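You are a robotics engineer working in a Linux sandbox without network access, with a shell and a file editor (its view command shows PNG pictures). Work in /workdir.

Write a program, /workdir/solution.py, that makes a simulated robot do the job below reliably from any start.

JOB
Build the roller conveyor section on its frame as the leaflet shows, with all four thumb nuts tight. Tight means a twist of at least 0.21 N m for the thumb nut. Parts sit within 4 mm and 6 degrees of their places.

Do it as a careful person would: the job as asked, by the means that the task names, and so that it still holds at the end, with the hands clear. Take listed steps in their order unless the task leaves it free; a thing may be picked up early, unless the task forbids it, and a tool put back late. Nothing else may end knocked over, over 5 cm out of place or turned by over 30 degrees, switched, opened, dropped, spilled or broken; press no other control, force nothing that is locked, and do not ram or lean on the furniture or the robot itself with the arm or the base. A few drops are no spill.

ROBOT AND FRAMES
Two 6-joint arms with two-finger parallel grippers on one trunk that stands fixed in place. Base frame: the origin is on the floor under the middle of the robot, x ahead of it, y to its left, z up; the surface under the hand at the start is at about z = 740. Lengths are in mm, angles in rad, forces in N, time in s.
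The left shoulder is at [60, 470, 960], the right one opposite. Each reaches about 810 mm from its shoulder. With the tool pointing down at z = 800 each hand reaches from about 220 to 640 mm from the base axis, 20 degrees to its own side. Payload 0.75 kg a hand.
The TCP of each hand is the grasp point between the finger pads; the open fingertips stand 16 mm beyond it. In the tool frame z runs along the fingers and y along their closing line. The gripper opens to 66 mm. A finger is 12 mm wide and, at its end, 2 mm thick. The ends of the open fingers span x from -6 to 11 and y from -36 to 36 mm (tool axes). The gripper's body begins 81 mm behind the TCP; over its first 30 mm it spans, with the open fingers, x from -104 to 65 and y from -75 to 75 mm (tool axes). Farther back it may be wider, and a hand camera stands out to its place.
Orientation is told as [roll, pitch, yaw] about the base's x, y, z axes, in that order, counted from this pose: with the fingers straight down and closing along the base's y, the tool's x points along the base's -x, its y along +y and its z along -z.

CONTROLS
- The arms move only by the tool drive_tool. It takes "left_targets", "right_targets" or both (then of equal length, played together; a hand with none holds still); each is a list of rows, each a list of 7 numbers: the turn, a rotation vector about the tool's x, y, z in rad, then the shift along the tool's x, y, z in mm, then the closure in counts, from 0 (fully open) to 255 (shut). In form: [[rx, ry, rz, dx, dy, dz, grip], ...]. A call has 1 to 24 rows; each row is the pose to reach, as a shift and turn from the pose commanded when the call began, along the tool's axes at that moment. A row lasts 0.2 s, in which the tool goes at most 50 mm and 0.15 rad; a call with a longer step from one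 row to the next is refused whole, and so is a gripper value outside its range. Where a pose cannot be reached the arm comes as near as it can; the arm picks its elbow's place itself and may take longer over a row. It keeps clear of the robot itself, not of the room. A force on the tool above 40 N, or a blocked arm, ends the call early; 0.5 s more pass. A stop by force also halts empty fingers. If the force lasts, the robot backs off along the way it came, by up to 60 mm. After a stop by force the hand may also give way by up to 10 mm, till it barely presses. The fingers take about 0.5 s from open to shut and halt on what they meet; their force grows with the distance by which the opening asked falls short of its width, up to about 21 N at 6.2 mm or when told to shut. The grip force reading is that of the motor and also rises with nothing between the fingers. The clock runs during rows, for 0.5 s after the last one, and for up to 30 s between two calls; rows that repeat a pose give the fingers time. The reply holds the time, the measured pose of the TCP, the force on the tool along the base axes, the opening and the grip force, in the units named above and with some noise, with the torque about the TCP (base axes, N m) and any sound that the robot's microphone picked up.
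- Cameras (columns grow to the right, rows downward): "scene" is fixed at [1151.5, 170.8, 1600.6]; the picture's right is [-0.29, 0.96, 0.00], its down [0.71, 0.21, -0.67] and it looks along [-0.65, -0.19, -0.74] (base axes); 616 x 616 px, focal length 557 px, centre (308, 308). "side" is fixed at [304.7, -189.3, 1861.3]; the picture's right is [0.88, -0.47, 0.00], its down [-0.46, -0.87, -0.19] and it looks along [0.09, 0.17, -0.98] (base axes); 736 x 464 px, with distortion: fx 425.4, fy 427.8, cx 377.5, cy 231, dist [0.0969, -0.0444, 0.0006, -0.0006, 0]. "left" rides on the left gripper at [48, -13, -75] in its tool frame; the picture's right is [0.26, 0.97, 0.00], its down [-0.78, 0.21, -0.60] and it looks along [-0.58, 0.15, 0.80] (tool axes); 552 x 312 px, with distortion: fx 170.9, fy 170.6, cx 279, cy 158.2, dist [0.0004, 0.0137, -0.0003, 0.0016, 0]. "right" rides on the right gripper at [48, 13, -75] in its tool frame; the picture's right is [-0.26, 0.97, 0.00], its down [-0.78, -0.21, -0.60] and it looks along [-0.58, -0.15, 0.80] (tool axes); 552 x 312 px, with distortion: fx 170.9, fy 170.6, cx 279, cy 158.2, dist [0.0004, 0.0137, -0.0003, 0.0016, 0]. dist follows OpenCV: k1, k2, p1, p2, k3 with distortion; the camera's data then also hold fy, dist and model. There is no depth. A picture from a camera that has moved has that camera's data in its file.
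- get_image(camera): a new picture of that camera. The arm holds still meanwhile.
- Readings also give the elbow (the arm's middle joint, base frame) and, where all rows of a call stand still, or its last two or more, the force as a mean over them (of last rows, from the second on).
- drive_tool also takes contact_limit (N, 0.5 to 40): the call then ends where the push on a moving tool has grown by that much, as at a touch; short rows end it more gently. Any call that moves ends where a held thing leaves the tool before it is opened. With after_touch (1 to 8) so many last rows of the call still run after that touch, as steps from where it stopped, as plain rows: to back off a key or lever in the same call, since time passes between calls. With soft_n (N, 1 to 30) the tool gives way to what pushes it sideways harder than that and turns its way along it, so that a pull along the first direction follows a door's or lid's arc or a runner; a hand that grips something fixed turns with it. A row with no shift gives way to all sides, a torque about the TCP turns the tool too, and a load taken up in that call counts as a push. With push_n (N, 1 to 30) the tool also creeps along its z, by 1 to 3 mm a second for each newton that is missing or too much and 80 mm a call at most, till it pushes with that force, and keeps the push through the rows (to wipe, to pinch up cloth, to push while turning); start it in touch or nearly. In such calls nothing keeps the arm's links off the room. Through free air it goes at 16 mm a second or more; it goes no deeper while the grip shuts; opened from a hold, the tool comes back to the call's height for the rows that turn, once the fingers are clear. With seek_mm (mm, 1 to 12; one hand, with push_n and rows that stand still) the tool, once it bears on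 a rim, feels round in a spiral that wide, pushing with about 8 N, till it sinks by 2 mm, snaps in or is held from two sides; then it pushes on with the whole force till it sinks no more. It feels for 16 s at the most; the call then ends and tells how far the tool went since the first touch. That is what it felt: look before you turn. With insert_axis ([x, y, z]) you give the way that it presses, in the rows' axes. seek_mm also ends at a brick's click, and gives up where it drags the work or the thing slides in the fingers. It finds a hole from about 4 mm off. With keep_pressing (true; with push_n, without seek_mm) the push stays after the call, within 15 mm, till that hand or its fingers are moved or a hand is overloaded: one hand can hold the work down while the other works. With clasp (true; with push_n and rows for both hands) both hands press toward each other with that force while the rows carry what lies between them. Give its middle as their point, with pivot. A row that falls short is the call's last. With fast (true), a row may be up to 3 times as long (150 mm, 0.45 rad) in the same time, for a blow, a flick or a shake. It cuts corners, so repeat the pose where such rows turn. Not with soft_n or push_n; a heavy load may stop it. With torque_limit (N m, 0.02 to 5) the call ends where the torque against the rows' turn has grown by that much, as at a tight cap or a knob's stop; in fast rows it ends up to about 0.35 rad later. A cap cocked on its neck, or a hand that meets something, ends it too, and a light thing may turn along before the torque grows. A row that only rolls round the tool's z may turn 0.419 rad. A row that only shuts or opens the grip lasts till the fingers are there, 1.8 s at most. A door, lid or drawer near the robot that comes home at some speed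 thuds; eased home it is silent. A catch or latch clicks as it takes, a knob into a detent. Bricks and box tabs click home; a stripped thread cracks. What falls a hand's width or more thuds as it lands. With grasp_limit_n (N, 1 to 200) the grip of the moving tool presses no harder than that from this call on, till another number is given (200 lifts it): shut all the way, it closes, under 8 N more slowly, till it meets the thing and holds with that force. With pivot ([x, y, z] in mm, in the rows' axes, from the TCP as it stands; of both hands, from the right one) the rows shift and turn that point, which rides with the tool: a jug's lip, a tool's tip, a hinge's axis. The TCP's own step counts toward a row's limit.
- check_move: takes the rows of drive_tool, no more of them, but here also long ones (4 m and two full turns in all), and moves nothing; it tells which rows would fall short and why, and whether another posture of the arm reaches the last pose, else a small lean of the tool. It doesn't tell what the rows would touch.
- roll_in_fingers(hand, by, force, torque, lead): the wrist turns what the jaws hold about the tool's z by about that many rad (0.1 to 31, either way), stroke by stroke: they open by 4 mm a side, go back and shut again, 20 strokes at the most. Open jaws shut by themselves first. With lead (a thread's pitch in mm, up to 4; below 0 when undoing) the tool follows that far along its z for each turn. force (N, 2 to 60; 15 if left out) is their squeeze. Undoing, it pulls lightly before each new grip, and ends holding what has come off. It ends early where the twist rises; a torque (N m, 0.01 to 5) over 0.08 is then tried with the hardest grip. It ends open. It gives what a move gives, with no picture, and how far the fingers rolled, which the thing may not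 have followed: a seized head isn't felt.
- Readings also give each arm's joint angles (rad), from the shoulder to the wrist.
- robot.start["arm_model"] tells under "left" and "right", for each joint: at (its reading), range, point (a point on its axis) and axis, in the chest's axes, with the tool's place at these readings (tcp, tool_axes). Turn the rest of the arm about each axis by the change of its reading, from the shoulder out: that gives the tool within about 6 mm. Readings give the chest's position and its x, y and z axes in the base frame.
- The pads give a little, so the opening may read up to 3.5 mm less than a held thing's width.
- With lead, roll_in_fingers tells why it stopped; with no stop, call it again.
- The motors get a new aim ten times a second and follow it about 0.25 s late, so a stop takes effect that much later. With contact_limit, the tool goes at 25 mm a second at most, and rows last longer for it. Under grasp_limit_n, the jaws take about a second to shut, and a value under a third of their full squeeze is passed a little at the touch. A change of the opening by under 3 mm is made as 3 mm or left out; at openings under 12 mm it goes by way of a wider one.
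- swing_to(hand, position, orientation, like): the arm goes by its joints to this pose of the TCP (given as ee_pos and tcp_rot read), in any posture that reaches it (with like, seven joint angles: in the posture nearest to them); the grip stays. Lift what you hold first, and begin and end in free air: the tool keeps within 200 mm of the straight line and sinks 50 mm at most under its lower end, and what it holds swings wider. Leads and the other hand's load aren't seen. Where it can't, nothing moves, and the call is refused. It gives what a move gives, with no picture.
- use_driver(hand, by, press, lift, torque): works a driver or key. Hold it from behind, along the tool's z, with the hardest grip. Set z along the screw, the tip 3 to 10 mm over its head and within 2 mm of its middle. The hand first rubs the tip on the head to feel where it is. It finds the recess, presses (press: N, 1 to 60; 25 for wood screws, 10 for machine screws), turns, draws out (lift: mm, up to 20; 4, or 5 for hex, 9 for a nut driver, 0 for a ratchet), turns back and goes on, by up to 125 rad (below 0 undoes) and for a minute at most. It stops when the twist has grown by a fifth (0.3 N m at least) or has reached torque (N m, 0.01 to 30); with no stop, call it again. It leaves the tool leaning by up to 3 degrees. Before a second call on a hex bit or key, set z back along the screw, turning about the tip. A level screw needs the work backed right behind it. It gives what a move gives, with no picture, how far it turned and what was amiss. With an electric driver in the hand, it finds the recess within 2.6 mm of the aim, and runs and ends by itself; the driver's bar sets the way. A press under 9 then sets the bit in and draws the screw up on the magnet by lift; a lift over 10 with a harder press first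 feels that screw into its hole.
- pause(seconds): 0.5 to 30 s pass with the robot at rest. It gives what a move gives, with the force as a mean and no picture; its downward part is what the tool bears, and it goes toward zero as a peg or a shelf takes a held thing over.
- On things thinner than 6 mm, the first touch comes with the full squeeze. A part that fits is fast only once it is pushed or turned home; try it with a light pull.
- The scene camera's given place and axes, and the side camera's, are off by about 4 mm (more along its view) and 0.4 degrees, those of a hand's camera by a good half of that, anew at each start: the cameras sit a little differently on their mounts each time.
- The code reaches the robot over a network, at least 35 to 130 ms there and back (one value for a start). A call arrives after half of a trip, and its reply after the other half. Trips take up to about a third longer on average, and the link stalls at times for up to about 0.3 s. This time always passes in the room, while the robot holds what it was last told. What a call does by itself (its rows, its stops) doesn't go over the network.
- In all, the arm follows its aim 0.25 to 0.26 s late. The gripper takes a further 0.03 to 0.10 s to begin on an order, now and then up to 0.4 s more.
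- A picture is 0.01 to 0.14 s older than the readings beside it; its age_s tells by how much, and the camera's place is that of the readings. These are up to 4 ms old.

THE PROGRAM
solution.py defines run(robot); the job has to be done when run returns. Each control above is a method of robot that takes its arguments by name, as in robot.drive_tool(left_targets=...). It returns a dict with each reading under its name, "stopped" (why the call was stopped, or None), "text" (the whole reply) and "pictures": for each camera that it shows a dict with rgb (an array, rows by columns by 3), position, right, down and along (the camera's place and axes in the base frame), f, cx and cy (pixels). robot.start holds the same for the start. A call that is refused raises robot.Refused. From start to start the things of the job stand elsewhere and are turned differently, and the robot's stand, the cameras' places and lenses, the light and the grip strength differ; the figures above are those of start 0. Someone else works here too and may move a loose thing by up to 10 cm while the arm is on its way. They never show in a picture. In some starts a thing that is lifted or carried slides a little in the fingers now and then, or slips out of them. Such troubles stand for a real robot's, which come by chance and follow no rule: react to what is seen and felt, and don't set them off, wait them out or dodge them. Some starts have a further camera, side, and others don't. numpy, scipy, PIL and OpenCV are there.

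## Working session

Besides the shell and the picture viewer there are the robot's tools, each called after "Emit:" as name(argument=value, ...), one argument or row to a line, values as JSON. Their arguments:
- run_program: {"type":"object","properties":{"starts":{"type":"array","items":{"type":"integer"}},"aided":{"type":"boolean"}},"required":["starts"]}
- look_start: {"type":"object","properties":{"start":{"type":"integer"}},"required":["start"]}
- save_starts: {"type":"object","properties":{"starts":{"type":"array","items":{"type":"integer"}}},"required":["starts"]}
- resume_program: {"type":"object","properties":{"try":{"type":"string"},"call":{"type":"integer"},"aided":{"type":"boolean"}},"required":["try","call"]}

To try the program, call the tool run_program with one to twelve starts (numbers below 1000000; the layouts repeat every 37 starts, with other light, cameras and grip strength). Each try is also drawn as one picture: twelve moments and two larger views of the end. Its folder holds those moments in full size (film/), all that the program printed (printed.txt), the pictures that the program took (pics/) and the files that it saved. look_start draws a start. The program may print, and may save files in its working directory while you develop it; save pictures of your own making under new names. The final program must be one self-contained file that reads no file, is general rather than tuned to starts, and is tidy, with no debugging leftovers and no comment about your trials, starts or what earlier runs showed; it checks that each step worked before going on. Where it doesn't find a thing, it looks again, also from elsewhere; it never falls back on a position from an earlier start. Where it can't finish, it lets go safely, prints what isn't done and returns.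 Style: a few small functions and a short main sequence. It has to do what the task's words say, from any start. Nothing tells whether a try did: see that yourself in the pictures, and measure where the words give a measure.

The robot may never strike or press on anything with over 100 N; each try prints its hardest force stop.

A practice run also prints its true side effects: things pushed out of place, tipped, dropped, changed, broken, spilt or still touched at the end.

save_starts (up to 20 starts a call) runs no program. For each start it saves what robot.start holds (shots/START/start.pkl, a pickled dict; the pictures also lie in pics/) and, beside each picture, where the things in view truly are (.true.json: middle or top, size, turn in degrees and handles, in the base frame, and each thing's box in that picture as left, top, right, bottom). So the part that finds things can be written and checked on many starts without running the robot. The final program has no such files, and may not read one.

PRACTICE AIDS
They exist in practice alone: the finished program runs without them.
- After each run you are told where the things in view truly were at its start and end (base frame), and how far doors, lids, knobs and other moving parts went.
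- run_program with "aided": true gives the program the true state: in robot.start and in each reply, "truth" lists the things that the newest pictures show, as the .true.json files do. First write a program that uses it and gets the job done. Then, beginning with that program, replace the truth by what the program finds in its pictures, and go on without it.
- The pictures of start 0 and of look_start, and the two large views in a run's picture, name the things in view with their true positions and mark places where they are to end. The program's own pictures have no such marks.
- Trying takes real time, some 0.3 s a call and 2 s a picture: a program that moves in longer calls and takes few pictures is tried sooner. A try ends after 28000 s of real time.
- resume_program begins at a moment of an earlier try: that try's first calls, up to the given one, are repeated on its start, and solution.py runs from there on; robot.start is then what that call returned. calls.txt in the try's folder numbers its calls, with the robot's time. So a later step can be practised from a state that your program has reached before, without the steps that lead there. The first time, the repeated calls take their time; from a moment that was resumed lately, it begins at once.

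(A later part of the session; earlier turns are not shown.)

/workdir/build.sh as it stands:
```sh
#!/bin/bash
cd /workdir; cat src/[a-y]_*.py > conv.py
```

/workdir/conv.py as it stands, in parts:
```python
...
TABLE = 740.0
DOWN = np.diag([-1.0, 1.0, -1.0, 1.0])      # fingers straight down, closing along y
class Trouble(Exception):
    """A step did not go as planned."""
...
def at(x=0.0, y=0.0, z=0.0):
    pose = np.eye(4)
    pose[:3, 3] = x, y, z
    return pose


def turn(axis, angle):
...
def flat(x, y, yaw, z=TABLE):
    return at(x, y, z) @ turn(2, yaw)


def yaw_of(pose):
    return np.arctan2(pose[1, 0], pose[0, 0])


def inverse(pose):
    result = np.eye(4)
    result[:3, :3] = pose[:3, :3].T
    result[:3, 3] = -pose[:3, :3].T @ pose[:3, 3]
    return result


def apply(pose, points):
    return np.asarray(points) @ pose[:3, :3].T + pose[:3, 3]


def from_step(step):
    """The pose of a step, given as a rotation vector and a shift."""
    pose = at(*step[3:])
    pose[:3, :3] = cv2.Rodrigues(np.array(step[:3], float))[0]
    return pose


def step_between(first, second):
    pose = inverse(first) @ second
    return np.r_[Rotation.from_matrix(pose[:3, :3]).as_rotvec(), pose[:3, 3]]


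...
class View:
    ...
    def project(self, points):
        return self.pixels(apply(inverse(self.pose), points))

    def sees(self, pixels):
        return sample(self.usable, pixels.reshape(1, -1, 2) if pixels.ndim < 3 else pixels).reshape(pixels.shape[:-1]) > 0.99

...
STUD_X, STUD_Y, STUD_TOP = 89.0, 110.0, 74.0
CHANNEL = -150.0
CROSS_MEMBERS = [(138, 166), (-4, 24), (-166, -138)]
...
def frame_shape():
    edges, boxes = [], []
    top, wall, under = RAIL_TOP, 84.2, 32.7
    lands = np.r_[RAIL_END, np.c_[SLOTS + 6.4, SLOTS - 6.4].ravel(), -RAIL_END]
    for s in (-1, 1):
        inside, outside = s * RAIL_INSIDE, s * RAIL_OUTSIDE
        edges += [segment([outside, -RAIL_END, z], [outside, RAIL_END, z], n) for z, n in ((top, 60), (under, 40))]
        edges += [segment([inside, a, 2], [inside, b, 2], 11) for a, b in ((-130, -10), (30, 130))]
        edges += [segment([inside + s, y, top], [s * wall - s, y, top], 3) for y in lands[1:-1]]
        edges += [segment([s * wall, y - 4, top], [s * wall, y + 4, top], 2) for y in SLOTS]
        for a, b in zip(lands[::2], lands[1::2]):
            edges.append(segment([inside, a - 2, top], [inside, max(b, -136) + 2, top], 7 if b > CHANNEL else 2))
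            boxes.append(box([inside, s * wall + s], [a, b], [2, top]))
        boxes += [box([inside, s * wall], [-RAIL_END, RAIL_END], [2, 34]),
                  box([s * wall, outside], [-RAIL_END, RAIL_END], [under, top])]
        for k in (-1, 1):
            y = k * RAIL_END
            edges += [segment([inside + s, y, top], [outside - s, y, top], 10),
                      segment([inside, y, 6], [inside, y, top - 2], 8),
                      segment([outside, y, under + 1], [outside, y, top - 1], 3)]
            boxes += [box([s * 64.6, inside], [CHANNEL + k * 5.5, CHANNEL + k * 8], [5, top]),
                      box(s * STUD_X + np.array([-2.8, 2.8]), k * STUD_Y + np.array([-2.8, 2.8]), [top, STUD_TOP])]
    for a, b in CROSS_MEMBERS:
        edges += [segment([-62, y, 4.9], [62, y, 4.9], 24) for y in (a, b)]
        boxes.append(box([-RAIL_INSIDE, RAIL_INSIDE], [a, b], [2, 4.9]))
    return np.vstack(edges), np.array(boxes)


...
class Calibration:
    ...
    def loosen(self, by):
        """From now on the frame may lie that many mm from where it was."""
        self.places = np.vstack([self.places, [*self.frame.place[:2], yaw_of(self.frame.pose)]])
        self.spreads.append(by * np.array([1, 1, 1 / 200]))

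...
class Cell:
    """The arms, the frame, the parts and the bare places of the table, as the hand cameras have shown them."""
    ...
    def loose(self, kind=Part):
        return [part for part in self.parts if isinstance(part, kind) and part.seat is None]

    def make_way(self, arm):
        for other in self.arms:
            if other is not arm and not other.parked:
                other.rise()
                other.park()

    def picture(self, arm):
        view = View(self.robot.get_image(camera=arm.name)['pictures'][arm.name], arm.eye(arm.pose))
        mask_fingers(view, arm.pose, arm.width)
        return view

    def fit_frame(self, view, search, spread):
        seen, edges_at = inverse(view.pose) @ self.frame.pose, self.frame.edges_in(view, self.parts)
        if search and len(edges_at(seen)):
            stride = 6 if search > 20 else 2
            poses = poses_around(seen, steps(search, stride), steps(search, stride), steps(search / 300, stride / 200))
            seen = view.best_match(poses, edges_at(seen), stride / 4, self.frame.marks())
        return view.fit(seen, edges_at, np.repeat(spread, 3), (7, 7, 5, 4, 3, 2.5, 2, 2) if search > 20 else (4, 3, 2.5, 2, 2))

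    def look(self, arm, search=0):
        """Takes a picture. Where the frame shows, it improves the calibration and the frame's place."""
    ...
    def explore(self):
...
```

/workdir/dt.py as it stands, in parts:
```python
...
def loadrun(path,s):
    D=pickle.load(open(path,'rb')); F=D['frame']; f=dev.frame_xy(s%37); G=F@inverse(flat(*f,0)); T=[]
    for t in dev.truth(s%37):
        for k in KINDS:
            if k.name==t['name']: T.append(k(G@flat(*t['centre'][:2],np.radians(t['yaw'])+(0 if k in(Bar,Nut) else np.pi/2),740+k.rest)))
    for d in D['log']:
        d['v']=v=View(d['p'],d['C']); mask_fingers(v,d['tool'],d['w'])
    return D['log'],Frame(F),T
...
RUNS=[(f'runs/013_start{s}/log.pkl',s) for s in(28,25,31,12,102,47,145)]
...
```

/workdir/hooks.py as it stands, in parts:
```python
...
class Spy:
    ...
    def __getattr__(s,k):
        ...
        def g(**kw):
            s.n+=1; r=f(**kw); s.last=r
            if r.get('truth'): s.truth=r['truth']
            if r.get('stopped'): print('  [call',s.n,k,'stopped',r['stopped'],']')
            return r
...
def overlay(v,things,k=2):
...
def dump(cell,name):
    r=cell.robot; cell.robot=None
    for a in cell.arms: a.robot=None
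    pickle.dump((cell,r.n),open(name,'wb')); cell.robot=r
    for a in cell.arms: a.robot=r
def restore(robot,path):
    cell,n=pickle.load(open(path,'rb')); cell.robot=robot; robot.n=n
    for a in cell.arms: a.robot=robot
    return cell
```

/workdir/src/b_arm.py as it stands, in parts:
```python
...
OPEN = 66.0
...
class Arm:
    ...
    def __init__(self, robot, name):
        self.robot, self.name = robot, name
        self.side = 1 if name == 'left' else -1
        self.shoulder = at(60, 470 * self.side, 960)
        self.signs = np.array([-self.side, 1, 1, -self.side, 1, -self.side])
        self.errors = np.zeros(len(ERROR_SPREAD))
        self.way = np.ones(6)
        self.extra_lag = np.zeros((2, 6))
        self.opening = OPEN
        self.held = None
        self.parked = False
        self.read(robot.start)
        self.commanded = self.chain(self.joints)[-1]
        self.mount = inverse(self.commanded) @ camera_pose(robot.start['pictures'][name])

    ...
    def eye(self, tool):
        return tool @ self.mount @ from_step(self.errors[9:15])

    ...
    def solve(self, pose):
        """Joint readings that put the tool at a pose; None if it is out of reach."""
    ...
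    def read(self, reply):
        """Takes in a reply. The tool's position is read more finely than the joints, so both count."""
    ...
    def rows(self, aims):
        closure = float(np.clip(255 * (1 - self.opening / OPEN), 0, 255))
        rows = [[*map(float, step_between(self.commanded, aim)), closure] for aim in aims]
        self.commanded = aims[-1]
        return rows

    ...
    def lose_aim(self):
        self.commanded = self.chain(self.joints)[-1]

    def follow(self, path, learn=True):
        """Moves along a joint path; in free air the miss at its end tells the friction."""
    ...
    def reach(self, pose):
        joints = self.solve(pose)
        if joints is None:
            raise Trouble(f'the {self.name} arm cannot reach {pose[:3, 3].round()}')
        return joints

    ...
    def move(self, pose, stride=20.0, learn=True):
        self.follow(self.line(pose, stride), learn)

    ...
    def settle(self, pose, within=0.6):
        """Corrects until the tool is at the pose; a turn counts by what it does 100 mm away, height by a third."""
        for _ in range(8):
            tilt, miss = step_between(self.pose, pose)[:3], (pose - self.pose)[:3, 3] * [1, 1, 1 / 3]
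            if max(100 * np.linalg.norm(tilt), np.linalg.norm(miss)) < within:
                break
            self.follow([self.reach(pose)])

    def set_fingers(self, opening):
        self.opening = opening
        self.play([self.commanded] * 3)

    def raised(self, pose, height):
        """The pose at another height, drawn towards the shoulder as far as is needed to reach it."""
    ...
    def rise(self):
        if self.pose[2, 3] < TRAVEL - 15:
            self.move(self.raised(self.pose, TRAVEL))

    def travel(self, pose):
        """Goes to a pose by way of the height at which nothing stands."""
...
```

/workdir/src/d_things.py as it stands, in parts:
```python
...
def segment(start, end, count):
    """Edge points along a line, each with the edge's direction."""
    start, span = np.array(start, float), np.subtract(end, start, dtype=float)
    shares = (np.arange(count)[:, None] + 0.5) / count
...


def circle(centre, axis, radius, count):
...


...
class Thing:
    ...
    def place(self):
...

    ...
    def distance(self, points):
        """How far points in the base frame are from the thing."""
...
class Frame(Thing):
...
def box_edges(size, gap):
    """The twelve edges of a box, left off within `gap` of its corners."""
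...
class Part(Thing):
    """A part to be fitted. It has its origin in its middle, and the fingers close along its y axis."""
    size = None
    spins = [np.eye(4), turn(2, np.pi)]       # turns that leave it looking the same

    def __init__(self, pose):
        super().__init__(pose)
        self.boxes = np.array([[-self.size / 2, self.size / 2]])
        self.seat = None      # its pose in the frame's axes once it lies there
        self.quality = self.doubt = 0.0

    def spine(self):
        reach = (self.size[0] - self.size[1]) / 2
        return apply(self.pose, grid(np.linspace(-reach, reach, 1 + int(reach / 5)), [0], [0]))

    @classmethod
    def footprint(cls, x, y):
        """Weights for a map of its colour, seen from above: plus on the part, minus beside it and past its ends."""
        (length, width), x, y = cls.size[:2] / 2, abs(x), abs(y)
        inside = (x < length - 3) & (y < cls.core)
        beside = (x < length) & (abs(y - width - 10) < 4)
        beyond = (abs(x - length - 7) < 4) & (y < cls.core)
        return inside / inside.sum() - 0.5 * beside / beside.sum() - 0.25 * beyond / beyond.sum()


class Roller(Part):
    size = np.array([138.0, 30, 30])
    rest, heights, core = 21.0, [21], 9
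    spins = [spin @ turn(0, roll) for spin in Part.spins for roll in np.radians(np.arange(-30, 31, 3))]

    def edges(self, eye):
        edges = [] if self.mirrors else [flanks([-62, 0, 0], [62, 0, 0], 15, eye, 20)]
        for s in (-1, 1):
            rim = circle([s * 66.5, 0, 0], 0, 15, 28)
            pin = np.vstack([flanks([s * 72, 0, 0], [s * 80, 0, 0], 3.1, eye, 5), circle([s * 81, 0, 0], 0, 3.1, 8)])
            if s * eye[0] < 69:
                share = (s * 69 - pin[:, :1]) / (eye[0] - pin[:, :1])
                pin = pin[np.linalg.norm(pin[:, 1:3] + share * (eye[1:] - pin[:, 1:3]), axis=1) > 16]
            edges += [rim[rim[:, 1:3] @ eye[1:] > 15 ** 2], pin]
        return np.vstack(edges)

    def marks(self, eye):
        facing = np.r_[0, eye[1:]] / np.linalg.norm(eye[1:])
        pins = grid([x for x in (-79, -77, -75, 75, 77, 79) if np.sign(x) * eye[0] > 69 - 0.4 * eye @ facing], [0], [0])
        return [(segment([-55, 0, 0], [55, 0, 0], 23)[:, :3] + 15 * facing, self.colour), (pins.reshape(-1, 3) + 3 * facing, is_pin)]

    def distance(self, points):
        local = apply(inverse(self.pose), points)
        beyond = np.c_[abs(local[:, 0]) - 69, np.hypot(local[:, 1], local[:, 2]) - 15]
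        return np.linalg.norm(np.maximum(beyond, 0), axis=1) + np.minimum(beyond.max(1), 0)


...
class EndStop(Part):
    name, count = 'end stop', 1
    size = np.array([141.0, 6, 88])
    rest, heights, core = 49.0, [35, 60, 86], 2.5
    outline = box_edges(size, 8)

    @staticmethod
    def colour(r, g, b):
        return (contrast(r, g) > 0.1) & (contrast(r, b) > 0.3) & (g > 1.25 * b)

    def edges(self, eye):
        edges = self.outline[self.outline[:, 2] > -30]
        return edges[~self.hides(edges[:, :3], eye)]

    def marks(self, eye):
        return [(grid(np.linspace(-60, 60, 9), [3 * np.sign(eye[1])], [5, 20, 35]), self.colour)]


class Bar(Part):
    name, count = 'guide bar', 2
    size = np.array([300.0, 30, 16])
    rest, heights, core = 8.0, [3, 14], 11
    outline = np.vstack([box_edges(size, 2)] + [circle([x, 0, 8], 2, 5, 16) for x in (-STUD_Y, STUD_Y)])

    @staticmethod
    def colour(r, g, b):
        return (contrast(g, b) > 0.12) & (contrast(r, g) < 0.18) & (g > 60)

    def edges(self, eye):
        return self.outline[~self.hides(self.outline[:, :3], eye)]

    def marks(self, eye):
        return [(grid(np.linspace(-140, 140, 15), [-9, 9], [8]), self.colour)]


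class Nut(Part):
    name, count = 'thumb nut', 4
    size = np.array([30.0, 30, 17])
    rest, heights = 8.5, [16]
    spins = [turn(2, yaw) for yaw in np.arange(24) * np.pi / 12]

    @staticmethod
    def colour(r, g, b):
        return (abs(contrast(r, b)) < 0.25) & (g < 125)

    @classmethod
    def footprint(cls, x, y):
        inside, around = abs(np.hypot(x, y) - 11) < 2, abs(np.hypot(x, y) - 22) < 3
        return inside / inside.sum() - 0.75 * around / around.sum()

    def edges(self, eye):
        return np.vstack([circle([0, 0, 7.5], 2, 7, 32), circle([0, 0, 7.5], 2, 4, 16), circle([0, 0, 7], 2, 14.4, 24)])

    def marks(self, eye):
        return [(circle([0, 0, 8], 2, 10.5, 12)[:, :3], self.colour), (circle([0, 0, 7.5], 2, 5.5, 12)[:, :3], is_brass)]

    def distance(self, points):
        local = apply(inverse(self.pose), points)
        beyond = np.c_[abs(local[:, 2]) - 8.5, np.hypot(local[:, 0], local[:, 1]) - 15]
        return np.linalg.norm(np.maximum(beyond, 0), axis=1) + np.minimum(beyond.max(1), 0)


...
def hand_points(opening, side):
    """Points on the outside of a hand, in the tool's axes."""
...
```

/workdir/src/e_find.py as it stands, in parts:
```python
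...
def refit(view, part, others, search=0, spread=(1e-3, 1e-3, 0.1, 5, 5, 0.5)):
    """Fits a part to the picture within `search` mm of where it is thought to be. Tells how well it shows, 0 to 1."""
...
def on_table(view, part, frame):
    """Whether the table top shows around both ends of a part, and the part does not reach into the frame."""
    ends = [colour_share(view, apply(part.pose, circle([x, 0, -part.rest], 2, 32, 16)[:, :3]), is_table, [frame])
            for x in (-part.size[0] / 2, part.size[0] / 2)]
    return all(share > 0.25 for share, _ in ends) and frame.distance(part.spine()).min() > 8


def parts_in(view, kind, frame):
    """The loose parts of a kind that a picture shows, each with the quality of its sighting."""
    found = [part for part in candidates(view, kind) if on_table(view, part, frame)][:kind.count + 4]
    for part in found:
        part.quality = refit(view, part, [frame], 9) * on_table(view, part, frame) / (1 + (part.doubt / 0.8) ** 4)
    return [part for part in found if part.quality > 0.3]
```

View /workdir/v/g.png

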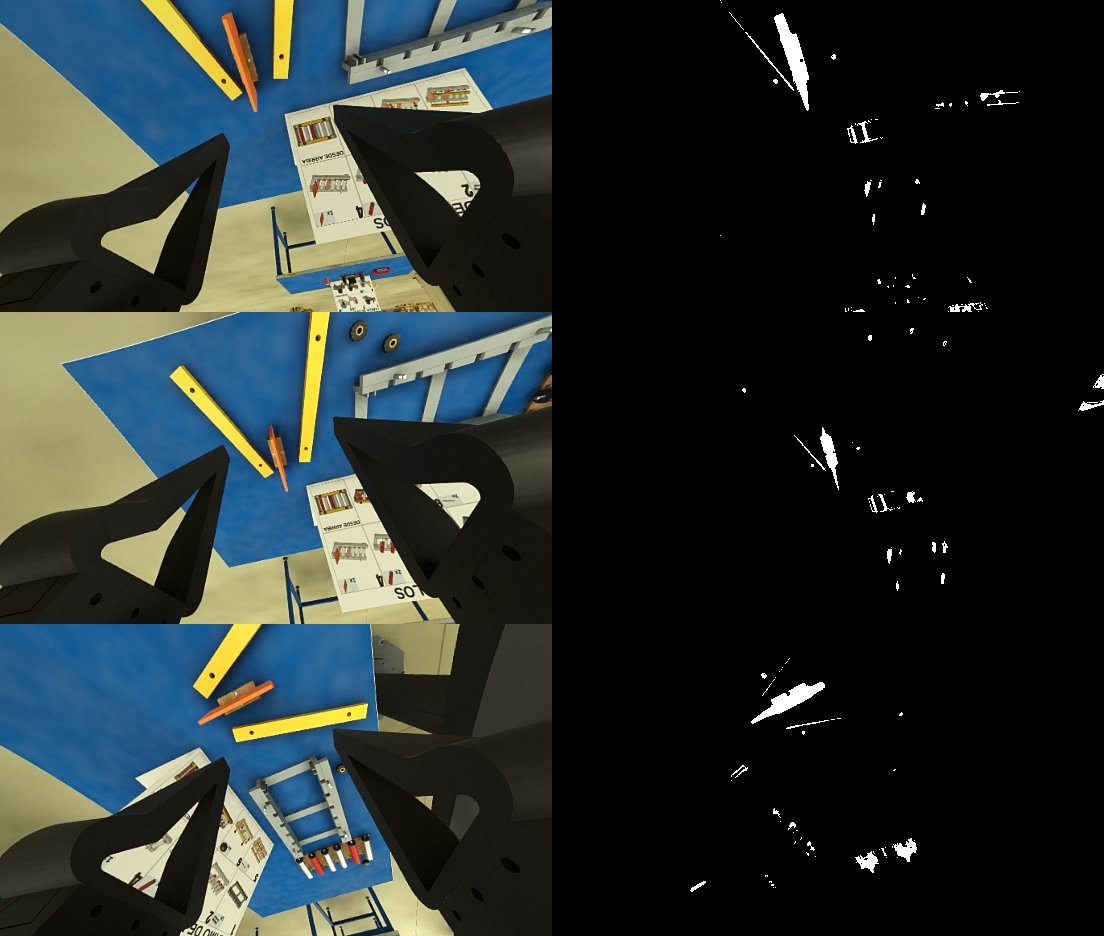

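```bash
cd /workdir && python - <<'E'
p='src/d_things.py'; s=open(p).read()
s=s.replace("    outline = box_edges(size, 8)\n","    outline = np.vstack([box_edges(size, 8)] + [segment([x, -2, 44], [x, 2, 44], 3) for x in (-70.5, 70.5)])\n")
s=s.replace('''    size = None
    spins = [np.eye(4), turn(2, np.pi)]       # turns that leave it looking the same
''','''    size = None
    rest = None           # height of its middle where it lies ready
    leeway = 0.8          # doubt about its place, in mm, that a good sighting may leave
    pinch = None          # height at which the pads take it, above its middle
    offsets = [0]         # places along it at which they may take it
    entry = None          # how far above its seat it first meets the frame
    spins = [np.eye(4), turn(2, np.pi)]       # turns that leave it looking the same
''')
s=s.replace("    rest, heights, core = 21.0, [21], 9\n","    rest, heights, core = 21.0, [21], 9\n    pinch, offsets, entry = -2, [0, -10], 12\n")
s=s.replace("np.radians(np.arange(-30, 31, 3))","np.radians(np.arange(-20, 21, 5))")
s=s.replace("    rest, heights, core = 49.0, [35, 60, 86], 2.5\n","    rest, heights, core, leeway = 49.0, [35, 60, 86], 2.5, 2.0\n    pinch, entry = 30, 41\n")
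s=s.replace("    rest, heights, core = 8.0, [3, 14], 11\n","    rest, heights, core = 8.0, [3, 14], 11\n    pinch, offsets, entry = 4, [0, -12, -24], 28\n")
s=s.replace("    rest, heights = 8.5, [16]\n","    rest, heights = 8.5, [16]\n    pinch, entry = 3.5, 12\n")
open(p,'w').write(s)
p='src/e_find.py'; s=open(p).read()
s=s.replace("part.doubt / 0.8","part.doubt / part.leeway").replace("is_table, [frame])","is_table, [frame, part])").replace("circle([x, 0, -part.rest], 2, 32, 16)","circle([x, 0, -part.rest], 2, 30, 16)")
open(p,'w').write(s)
p='src/b_arm.py'; s=open(p).read()
s=s.replace("        self.held = None\n","        self.held = self.grip = None      # the part in the hand, and its pose in the tool's axes\n")
open(p,'w').write(s)
E
cat > src/h_plan.py <<'E'


# ---------------------------------------------------------------- planning grasps

PAD = at(3.5, 0, 8)       # where the pads bear, in the tool's axes
LEANS = np.radians([0, 7, -7, 14, -14, 20, -20, 25, 30, 35])
PLAY = 16.0               # how much wider than a part the fingers open


def grip_of(part, lean, offset):
    """A part's pose in the tool's axes. A positive lean lowers the camera's side of the hand."""
    return PAD @ DOWN @ turn(1, lean) @ at(-offset, 0, -part.pinch)


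def clearance(things, arm, tool, opening):
    points = apply(tool, hand_points(opening, arm.side))
    near = [thing for thing in things if thing.distance(tool[None, :3, 3])[0] < 210]
    return min([points[:, 2].min() - TABLE + 4] + [thing.distance(points).min() for thing in near])


def strain(arm, tool, lift):
    """How awkward a pose is for an arm that also has to rise above it; infinite if it is out of reach."""
    low, high = arm.solve(tool), arm.solve(at(z=lift) @ tool)
    if low is None or high is None:
        return np.inf
    return 3 * (1 + tool[2, 2]) / 0.13 + (low[5] / 2.2) ** 4 + (0.55 / min(low[2], high[2])) ** 4 + (0.4 / low[4]) ** 2


def easiest(things, arm, tools, opening, lift):
    """Of some poses for the tool, the one with least strain and most room: its cost and its index."""
    best = np.inf, None
    for cost, index in sorted((strain(arm, tool, lift), index) for index, tool in enumerate(tools)):
        if cost < best[0]:
            room = clearance(things, arm, tools[index], opening)
            if room > 1.5:
                best = min(best, (cost + max(0, 7 - room) ** 2 / 4, index), key=lambda pair: pair[0])
    return best


def best_spin(cell, arm, part, pose, grip, lift):
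    """The cost of holding a part at a pose, and the spin of the part that suits the arm best."""
    things = [thing for thing in cell.things if thing is not part]
    cost, index = easiest(things, arm, [pose @ spin @ inverse(grip) for spin in part.spins], part.size[1] + PLAY, lift)
    return cost, None if index is None else part.spins[index]


def plan_carry(cell, part, start, goal, leans=LEANS):
    """The best way to carry a part from one pose to another: cost, arm and grip."""
    best = np.inf, None, None
    for lean, offset, arm in itertools.product(leans, part.offsets, cell.arms):
        cost, grip = (offset / 12) ** 2, grip_of(part, lean, offset)
        for pose, lift in ((start, 45), (goal, part.entry + 20)):
            if cost < best[0]:
                cost += best_spin(cell, arm, part, pose, grip, lift)[0]
        if cost < best[0]:
            best = cost, arm, grip
    return best
E
cat > src/i_handle.py <<'E'


# ---------------------------------------------------------------- picking and placing

HELD_SPREAD = (0.02, 0.12, 0.03, 5, 1, 3)
SEATED_SPREAD = (0.02, 0.02, 0.03, 2, 2, 3)


def descend(arm, pose):
    """Goes down through what should be free air."""
    arm.move(pose, stride=8, learn=False)
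    if arm.pose[2, 3] > pose[2, 3] + 7:
        raise Trouble(f'the {arm.name} hand met something on its way down')


def holds(arm, width):
    return width - 5 < arm.width < width + 3


def pick(cell, arm, part, grip):
    """Takes a part and lifts it clear."""
    spin = best_spin(cell, arm, part, part.pose, grip, 45)[1]
    cell.make_way(arm)
    arm.rise()
    arm.opening = OPEN
    arm.travel(arm.raised(part.pose @ spin @ inverse(grip), part.place[2] + part.pinch + 75))
    view, before = cell.look(arm), part.pose
    if refit(view, part, cell.things, 4.5, (1e-3, 1e-3, 0.015, 2, 2, 0.5)) < 0.4:
        part.pose = before
        raise Trouble(f'the {part.name} is not where it was')
    tool = part.pose @ spin @ inverse(grip)
    arm.opening = part.size[1] + PLAY
    arm.move(at(z=32) @ tool)
    arm.settle(at(z=32) @ tool, 1.5)
    descend(arm, tool)
    arm.settle(tool, 1.0)
    arm.set_fingers(0)
    if not holds(arm, part.size[1]):
        raise Trouble(f'the fingers missed the {part.name}')
    arm.held, arm.grip, part.seat = part, inverse(arm.pose) @ part.pose @ spin, None
    arm.grip[:3, :3], arm.grip[1, 3] = grip[:3, :3], 0
    arm.move(at(z=45) @ tool, stride=8)


def see_held(cell, arm):
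    """Measures how the part sits in the hand. Returns the frame's pose as the loaded arm sees it."""
    part, view = arm.held, cell.picture(arm)
    part.pose = arm.pose @ arm.grip
    if not holds(arm, part.size[1]) or refit(view, part, [], 0, HELD_SPREAD) < 0.3:
        raise Trouble(f'the {part.name} has slipped from the fingers')
    arm.grip = inverse(arm.pose) @ part.pose
    seen, _, share, count = cell.fit_frame(view, 8, (0.012, 4))
    return view.pose @ seen if share > 0.5 and count > 30 else None


def put_on_table(cell, arm, goal):
    part = arm.held
    spin = best_spin(cell, arm, part, goal, arm.grip, 30)[1]
    tool = goal @ spin @ inverse(arm.grip)
    arm.travel(at(z=30) @ tool)
    arm.move(at(z=-3) @ tool, stride=8, learn=False)
    if not holds(arm, part.size[1]):
        raise Trouble(f'the {part.name} has slipped from the fingers')
    pose = arm.pose @ arm.grip
    part.pose = flat(*pose[:2, 3], yaw_of(pose), goal[2, 3])
    let_go(arm)


def let_go(arm):
    """Takes the pressure off, opens the fingers a little and draws them straight up."""
    width, arm.held = arm.width, None
    arm.follow([arm.joints], learn=False)
    arm.set_fingers(min(width + PLAY, OPEN))
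    arm.move(arm.raised(arm.pose, arm.pose[2, 3] + 50), stride=10, learn=False)


def parking_place(cell, nut):
    """A bare place, well off to the side on which the nut lies, with the way to get it there."""
    for side in np.array([1, -1]) * (1 if sum(other.place[1] > nut.place[1] for other in cell.loose(Nut)) < 2 else -1):
        inland = cv2.erode(cell.bare.reshape(-1, 141).astype(np.uint8), np.ones((7, 7)), borderValue=0).ravel() > 0
        spots = cell.CHART[inland & (side * cell.CHART[:, 1] > 330)] + [0, 0, nut.rest]
        room = np.min([thing.distance(spots) for thing in cell.things if thing is not nut], 0)
        stretch = np.hypot(*(spots[:, :2] - [60, 470 * side]).T)
        for spot in spots[np.argsort(abs(stretch - 380) / 5 + abs(spots[:, 1]) / 20 - np.minimum(room, 75))[:3]]:
            cost, arm, grip = plan_carry(cell, nut, nut.pose, at(*spot))
            if arm:
                return arm, grip, at(*spot)
    raise Trouble('there is no way to get a thumb nut out of the way')


def park_nut(cell, nut):
    arm, grip, goal = parking_place(cell, nut)
    pick(cell, arm, nut, grip)
    put_on_table(cell, arm, goal)
E
cat > src/j_shift.py <<'E'


# ---------------------------------------------------------------- sliding the frame

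def rail_grip(arm, lean):
    """The tool's pose, in the frame's axes, on its own end of the near rail."""
    return at(-88.5, 167 * arm.side, 44) @ turn(2, -arm.side * np.pi / 2) @ turn(1, -lean) @ DOWN @ inverse(PAD)


def in_the_way(cell, goal, margin=12):
    """The loose parts that the frame would come too near on its way to a pose."""
    sweep = [Frame(cell.frame.pose + share * (goal - cell.frame.pose)) for share in np.linspace(0.15, 1, 12)]
    return [part for part in cell.loose() if any(frame.distance(part.spine()).min() < part.size[1] / 2 + margin for frame in sweep)]


def move_both(cell, poses):
    """Moves the two hands together along straight lines."""
    steps_ = [step_between(arm.pose, pose) for arm, pose in zip(cell.arms, poses)]
    count = min(22, 2 + int(max(np.linalg.norm(step[3:]) for step in steps_) / 6))
    targets = {}
    for arm, step, pose in zip(cell.arms, steps_, poses):
        aims = arm.aims([arm.reach(arm.pose @ from_step(step * (k + 1) / count)) for k in range(count)])
        targets[arm.name + '_targets'] = arm.rows(aims + aims[-1:])
    reply = cell.robot.drive_tool(**targets)
    for arm in cell.arms:
        arm.read(reply)
        if reply['stopped']:
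            arm.lose_aim()
    if reply['stopped']:
        raise Trouble(f"the arms were stopped: {reply['stopped']}")


def take_frame(cell):
    """Grips the near rail at both ends. Returns each tool's pose in the frame's axes."""
    for arm in cell.arms:
        arm.rise()
        arm.opening = 33 + PLAY
        arm.travel(at(z=60) @ cell.frame.pose @ rail_grip(arm, np.radians(22)))
        cell.look(arm, 6)
    for arm in cell.arms:
        tool = cell.frame.pose @ rail_grip(arm, np.radians(22))
        arm.move(at(z=22) @ tool)
        arm.settle(at(z=22) @ tool, 1.0)
        descend(arm, tool)
        arm.settle(tool, 1.0)
        arm.set_fingers(0)
        if not 27 < arm.width < 43:
            raise Trouble('the fingers missed the rail')
    return [inverse(cell.frame.pose) @ arm.pose for arm in cell.arms]
E
./build.sh; cat > exp1.py <<'E'
from hooks import *
def tru(robot,name): return [t for t in robot.truth if t['name']==name] if robot.truth else []
def run(robot):
    robot=Spy(robot); cell=Cell(robot); t=time.process_time()
    cell.explore(); dump(cell,'explored.pkl')
    print('cpu %.0f'%(time.process_time()-t),'calls',robot.n,cell.frame.place,' '.join('%s %.2f'%(p.name[:2],p.quality) for p in cell.parts))
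    cv2.imwrite('bare.png',cell.bare.reshape(-1,141).astype(np.uint8)*255)
    goal=flat(cell.frame.place[0]-160,cell.frame.place[1],0)
    for nut in in_the_way(cell,goal):
        t=time.process_time(); p=nut.place.copy(); park_nut(cell,nut); print(nut.name,p,nut.place,robot.n,time.process_time()-t)
    dump(cell,'parked.pkl'); print(robot.n)
E
```

```text
(no output)
```

Emit:
run_program(
  starts=[4],
)

```text
start 4: the program ran to its end; ended at 245 s after 124 calls; force stops 0; side effects: none; picture: runs/016_start4/film.png
truly, at the start (base frame, mm): steel roller middle [443.0, 245.0, 761.0], turned 0.0 degrees; steel roller middle [551.0, 245.0, 761.0], turned 180.0 degrees; steel roller middle [599.0, 245.0, 761.0], turned 0.0 degrees; brake roller middle [495.0, 245.0, 761.0], turned 0.0 degrees; steel roller middle [703.0, 245.0, 761.0], turned 0.0 degrees; brake roller middle [651.0, 245.0, 761.0], turned 0.0 degrees; end stop middle [620.0, -415.0, 789.0], turned -90.0 degrees; guide bar middle [590.0, -257.0, 748.0], turned 1.0 degrees; guide bar middle [639.0, -369.0, 748.0], turned -3.0 degrees; thumb nut middle [429.0, -57.0, 748.0], turned 66.0 degrees; thumb nut middle [412.0, 32.0, 748.0], turned 92.0 degrees; thumb nut middle [394.0, 102.0, 748.0], turned 81.0 degrees; thumb nut middle [407.0, -186.0, 748.0], turned -11.0 degrees; conveyor frame middle [600.0, -50.0, 777.0], turned -90.0 degrees
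truly, at the end (base frame, mm): steel roller middle [443.0, 245.0, 761.0], turned 0.0 degrees; steel roller middle [551.0, 245.0, 761.0], turned 180.0 degrees; steel roller middle [599.0, 245.0, 761.0], turned 0.0 degrees; brake roller middle [495.0, 245.0, 761.0], turned 0.0 degrees; steel roller middle [703.0, 245.0, 761.0], turned 0.0 degrees; brake roller middle [651.0, 245.0, 761.0], turned 0.0 degrees; end stop middle [620.0, -415.0, 789.0], turned -90.0 degrees; guide bar middle [590.0, -257.0, 748.0], turned 1.0 degrees; guide bar middle [639.0, -369.0, 748.0], turned -3.0 degrees; thumb nut middle [412.0, -351.0, 748.0], turned 22.0 degrees; thumb nut middle [430.0, 388.0, 748.0], turned 108.0 degrees; thumb nut middle [440.0, 477.0, 748.0], turned 126.0 degrees; thumb nut middle [441.0, -442.0, 748.0], turned -55.0 degrees; conveyor frame middle [600.0, -50.0, 777.0], turned -90.0 degrees
cpu 16 calls 61 [599.53 -48.48 740.  ] th 0.98 th 0.94 gu 0.94 th 0.93 th 0.88 gu 0.84 br 0.80 st 0.77 en 0.75 st 0.75 br 0.69 st 0.65 st 0.65
thumb nut [427.54 -55.77 748.52] [ 410.32 -350.18  748.5 ] 77 0.2984587000000012
thumb nut [411.2   33.33 748.49] [429.67 389.51 748.5 ] 93 0.28986236000000076
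thumb nut [392.65 102.47 748.5 ] [440.2  478.97 748.5 ] 108 0.28632075000000157
thumb nut [ 405.39 -184.44  748.52] [ 439.9  -441.09  748.5 ] 124 0.2951627600000002
124
```

```bash
cd /workdir && cat > exp1.py <<'E'
from hooks import *
def run(robot):
    robot=Spy(robot); cell=restore(robot,'/workdir/runs/016_start4/parked.pkl'); L,R=cell.arms
    home=cell.frame.pose; goal=flat(home[0,3]-160,home[1,3]+25,0)
    grips=take_frame(cell); print([a.width for a in cell.arms],[g[:3,3] for g in grips])
    ims=[]
    def state(tag):
        pts=np.array([(a.pose)[:2,3] for a in cell.arms]); g=np.array([x[:2,3] for x in grips])
        yaw=np.arctan2(*(pts[0]-pts[1])[::-1])-np.arctan2(*(g[0]-g[1])[::-1]); F=flat(0,0,yaw); F[:2,3]=pts.mean(0)-F[:2,:2]@g.mean(0)
        cell.frame.pose=F; v=cell.picture(L); seen,H,sh,n=cell.fit_frame(v,16,(.02,10)); W=v.pose@seen; cell.frame.pose=W; ims.append(overlay(v,[cell.frame],1.4)); cell.frame.pose=F
        print(tag,robot.n,'felt',F[:2,3],'%.3f'%yaw,'seen',W[:3,3],'%.3f'%yaw_of(W),'%.2f'%sh,n,'z',[round(a.pose[2,3],1) for a in cell.arms],robot.last['left_wrist_force'],robot.last['right_wrist_force'],[a.width for a in cell.arms])
        return F
    state('start')
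    cmd=goal.copy()
    for i in range(5):
        move_both(cell,[cmd@g for g in grips]); F=state(i); cmd=goal@inverse(F)@cmd
    move_both(cell,[a.pose for a in cell.arms]); state('relax')
    for a in cell.arms: let_go(a)
    cell.calibration.loosen(20)
    for a in cell.arms: cell.look(a,16); print(cell.frame.place,yaw_of(cell.frame.pose))
    print(goal[:2,3]); cv2.imwrite('/workdir/v/g.png',np.vstack([np.hstack(ims[:2]),np.hstack(ims[-2:])]))
    dump(cell,'shifted.pkl'); print(robot.n)
E
```

```text
(no output)
```

Emit:
resume_program(
  try="runs/016_start4",
  call=124,
)

```text
start 4: the program crashed; ended at 269 s after 15 calls; force stops 0; side effects: lane frame is still touched; picture: runs/017_start4/film.png
truly, at the start (base frame, mm): steel roller middle [443.0, 245.0, 761.0], turned 0.0 degrees; steel roller middle [551.0, 245.0, 761.0], turned 180.0 degrees; steel roller middle [599.0, 245.0, 761.0], turned 0.0 degrees; brake roller middle [495.0, 245.0, 761.0], turned 0.0 degrees; steel roller middle [703.0, 245.0, 761.0], turned 0.0 degrees; brake roller middle [651.0, 245.0, 761.0], turned 0.0 degrees; end stop middle [620.0, -415.0, 789.0], turned -90.0 degrees; guide bar middle [590.0, -257.0, 748.0], turned 1.0 degrees; guide bar middle [639.0, -369.0, 748.0], turned -3.0 degrees; thumb nut middle [429.0, -57.0, 748.0], turned 66.0 degrees; thumb nut middle [412.0, 32.0, 748.0], turned 92.0 degrees; thumb nut middle [394.0, 102.0, 748.0], turned 81.0 degrees; thumb nut middle [407.0, -186.0, 748.0], turned -11.0 degrees; conveyor frame middle [600.0, -50.0, 777.0], turned -90.0 degrees
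truly, at the end (base frame, mm): steel roller middle [443.0, 245.0, 761.0], turned 0.0 degrees; steel roller middle [551.0, 245.0, 761.0], turned 180.0 degrees; steel roller middle [599.0, 245.0, 761.0], turned 0.0 degrees; brake roller middle [495.0, 245.0, 761.0], turned 0.0 degrees; steel roller middle [703.0, 245.0, 761.0], turned 0.0 degrees; brake roller middle [651.0, 245.0, 761.0], turned 0.0 degrees; end stop middle [620.0, -415.0, 789.0], turned -90.0 degrees; guide bar middle [590.0, -257.0, 748.0], turned 1.0 degrees; guide bar middle [639.0, -369.0, 748.0], turned -3.0 degrees; thumb nut middle [412.0, -351.0, 748.0], turned 22.0 degrees; thumb nut middle [430.0, 388.0, 748.0], turned 108.0 degrees; thumb nut middle [440.0, 477.0, 748.0], turned 126.0 degrees; thumb nut middle [441.0, -442.0, 748.0], turned -55.0 degrees; conveyor frame middle [600.0, -50.0, 777.0], turned -90.0 degrees; conveyor leaflet middle [895.0, 0.0, 873.0], turned -102.0 degrees
Traceback (most recent call last):
  File "/workdir/exp1.py", line 5, in run
    grips=take_frame(cell); print([a.width for a in cell.arms],[g[:3,3] for g in grips])
  File "/workdir/conv.py", line 1186, in take_frame
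    descend(arm, tool)
    ~~~~~~~^^^^^^^^^^^
  File "/workdir/conv.py", line 1061, in descend
    raise Trouble(f'the {arm.name} hand met something on its way down')
conv.Trouble: the right hand met something on its way down
```

```bash
cd /workdir && ls runs/017_start4/pics runs/017_start4/film; cat runs/017_start4/calls.txt | tail -16; wc -l conv.py
```

```text
runs/017_start4/film:
00_0s.png
01_21s.png
02_40s.png
03_53s.png
04_72s.png
05_97s.png
06_123s.png
07_146s.png
08_171s.png
09_192s.png
10_231s.png
11_269s.png

runs/017_start4/pics:
157_left.json
157_left.png
162_right.json
162_right.png
124 244.6 s drive_tool
125 248.4 s drive_tool
126 250.1 s drive_tool
127 250.2 s get_image
128 252.3 s drive_tool
129 257.6 s drive_tool
130 259.2 s drive_tool
131 259.4 s get_image
132 260.7 s drive_tool
133 261.8 s drive_tool
134 262.8 s drive_tool
135 264.2 s drive_tool
136 265.7 s drive_tool
137 266.9 s drive_tool
138 267.9 s drive_tool
139 269.4 s drive_tool
1191 conv.py
```

View /workdir/runs/017_start4/film.png

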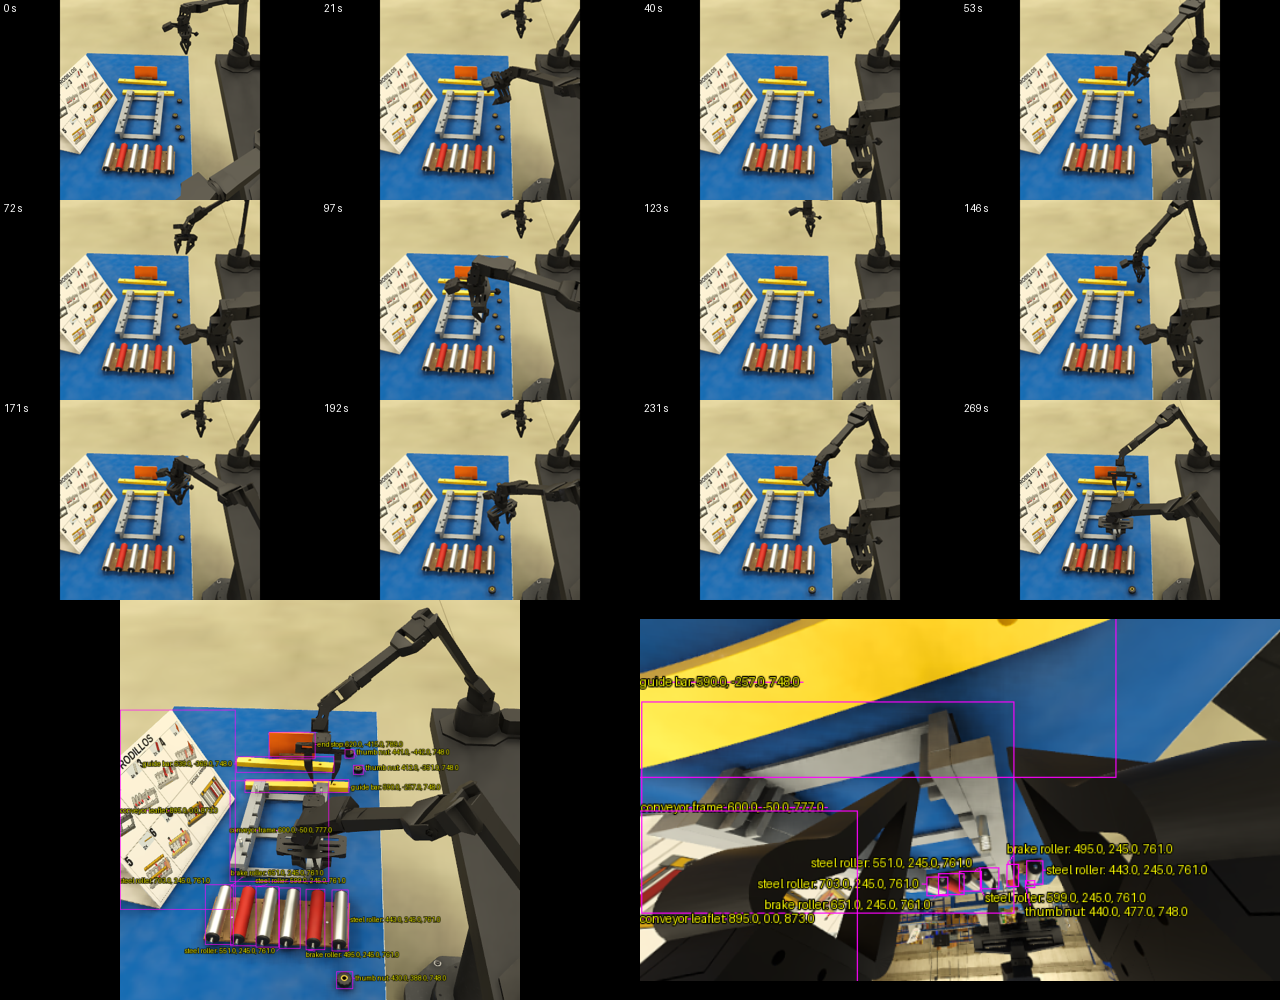

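```bash
cd /workdir && cat > t.py <<'E'
from hooks import *
import dt
ims=[]
for path,s in dt.RUNS[:3]:
    L,F,T=dt.loadrun(path,s)
    best=[]
    for d in L:
        v=d['v']; v.pose=F.pose@inverse(d['T'])
        for X in(-72,72):
            c=apply(F.pose,[X,-150,46]); uv=v.project(c); r=c-v.pose[:3,3]
            if v.sees(uv[None])[0] and d['fr']>.7: best.append((np.linalg.norm(r)**2/-r[2],X,v))
    for _,X,v in sorted(best,key=lambda b:b[0])[:3]:
        k=8; U,V=np.meshgrid(np.arange(-25*k,25*k)/k,np.arange(-25*k,25*k)/k)
        P=apply(F.pose,np.dstack([X+V,-150+U,0*U+46])); m=v.project(P).astype(np.float32)
        im=cv2.remap(v.rgb[:,:,::-1],m[...,0],m[...,1],cv2.INTER_CUBIC).clip(0,255).astype(np.uint8).copy()
        for g in range(-20,21,5):
            for h in range(-20,21,5): cv2.circle(im,((25+g)*k,(25+h)*k),2 if g or h else 4,(255,0,255),-1)
        ims.append(im)
cv2.imwrite('v/g.png',np.vstack([np.hstack(ims[0:4]),np.hstack(ims[4:8])]))
E
python t.py
```

```text
(no output)
```

View /workdir/v/g.png

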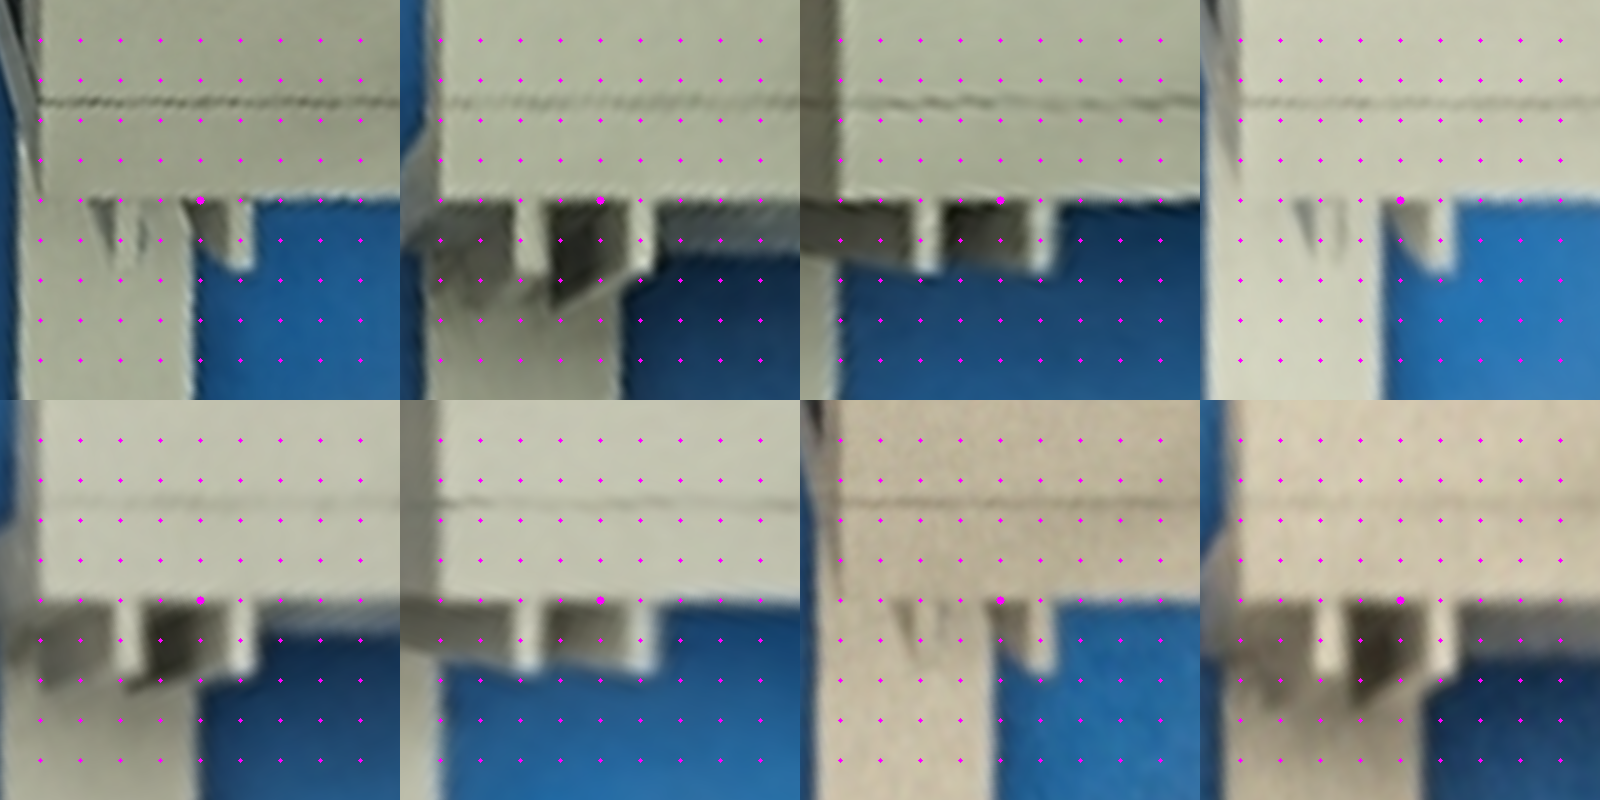

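```bash
cd /workdir && sed -i 's/CHANNEL = -150.0/CHANNEL = -152.0/; s/box(\[s \* 64.6, inside\], \[CHANNEL + k \* 5.5, CHANNEL + k \* 8\]/box([s * 63, inside], [CHANNEL + k * 5.8, CHANNEL + k * 8.8]/' src/d_things.py && sed -i 's/arm.opening = 33 + PLAY/arm.opening = OPEN/; s/at(-88.5, 167 \* arm.side, 44)/at(-88.5, 168.5 * arm.side, 43)/; s/27 < arm.width < 43/27 < arm.width < 45/' src/j_shift.py && ./build.sh && grep -n "63, inside" conv.py
```

```text
512:            boxes += [box([s * 63, inside], [CHANNEL + k * 5.8, CHANNEL + k * 8.8], [5, top]),
```

Emit:
resume_program(
  try="runs/016_start4",
  call=124,
)

```text
start 4: the program crashed; ended at 269 s after 15 calls; force stops 0; side effects: lane frame is still touched; picture: runs/018_start4/film.png
truly, at the start (base frame, mm): steel roller middle [443.0, 245.0, 761.0], turned 0.0 degrees; steel roller middle [551.0, 245.0, 761.0], turned 180.0 degrees; steel roller middle [599.0, 245.0, 761.0], turned 0.0 degrees; brake roller middle [495.0, 245.0, 761.0], turned 0.0 degrees; steel roller middle [703.0, 245.0, 761.0], turned 0.0 degrees; brake roller middle [651.0, 245.0, 761.0], turned 0.0 degrees; end stop middle [620.0, -415.0, 789.0], turned -90.0 degrees; guide bar middle [590.0, -257.0, 748.0], turned 1.0 degrees; guide bar middle [639.0, -369.0, 748.0], turned -3.0 degrees; thumb nut middle [429.0, -57.0, 748.0], turned 66.0 degrees; thumb nut middle [412.0, 32.0, 748.0], turned 92.0 degrees; thumb nut middle [394.0, 102.0, 748.0], turned 81.0 degrees; thumb nut middle [407.0, -186.0, 748.0], turned -11.0 degrees; conveyor frame middle [600.0, -50.0, 777.0], turned -90.0 degrees
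truly, at the end (base frame, mm): steel roller middle [443.0, 245.0, 761.0], turned 0.0 degrees; steel roller middle [551.0, 245.0, 761.0], turned 180.0 degrees; steel roller middle [599.0, 245.0, 761.0], turned 0.0 degrees; brake roller middle [495.0, 245.0, 761.0], turned 0.0 degrees; steel roller middle [703.0, 245.0, 761.0], turned 0.0 degrees; brake roller middle [651.0, 245.0, 761.0], turned 0.0 degrees; end stop middle [620.0, -415.0, 789.0], turned -90.0 degrees; guide bar middle [590.0, -257.0, 748.0], turned 1.0 degrees; guide bar middle [639.0, -369.0, 748.0], turned -3.0 degrees; thumb nut middle [412.0, -351.0, 748.0], turned 22.0 degrees; thumb nut middle [430.0, 388.0, 748.0], turned 108.0 degrees; thumb nut middle [440.0, 477.0, 748.0], turned 126.0 degrees; thumb nut middle [441.0, -442.0, 748.0], turned -55.0 degrees; conveyor frame middle [600.0, -50.0, 777.0], turned -90.0 degrees; conveyor leaflet middle [895.0, 0.0, 873.0], turned -102.0 degrees
[32.9, 32.9] [array([-88.95, 168.09,  50.02]), array([ -88.54, -169.42,   51.22])]
Traceback (most recent call last):
  File "/workdir/exp1.py", line 13, in run
    state('start')
    ~~~~~^^^^^^^^^
  File "/workdir/exp1.py", line 11, in state
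    print(tag,robot.n,'felt',F[:2,3],'%.3f'%yaw,'seen',W[:3,3],'%.3f'%yaw_of(W),'%.2f'%sh,n,'z',[round(a.pose[2,3],1) for a in cell.arms],robot.last['left_wrist_force'],robot.last['right_wrist_force'],[a.width for a in cell.arms])
                                                                                                                                          ~~~~~~~~~~^^^^^^^^^^^^^^^^^^^^
KeyError: 'left_wrist_force'
```

```bash
cd /workdir && sed -i 's/s.n+=1; r=f(\*\*kw); s.last=r/s.n+=1; r=f(**kw); s.last={**s.last,**r}/' hooks.py
```

```text
(no output)
```

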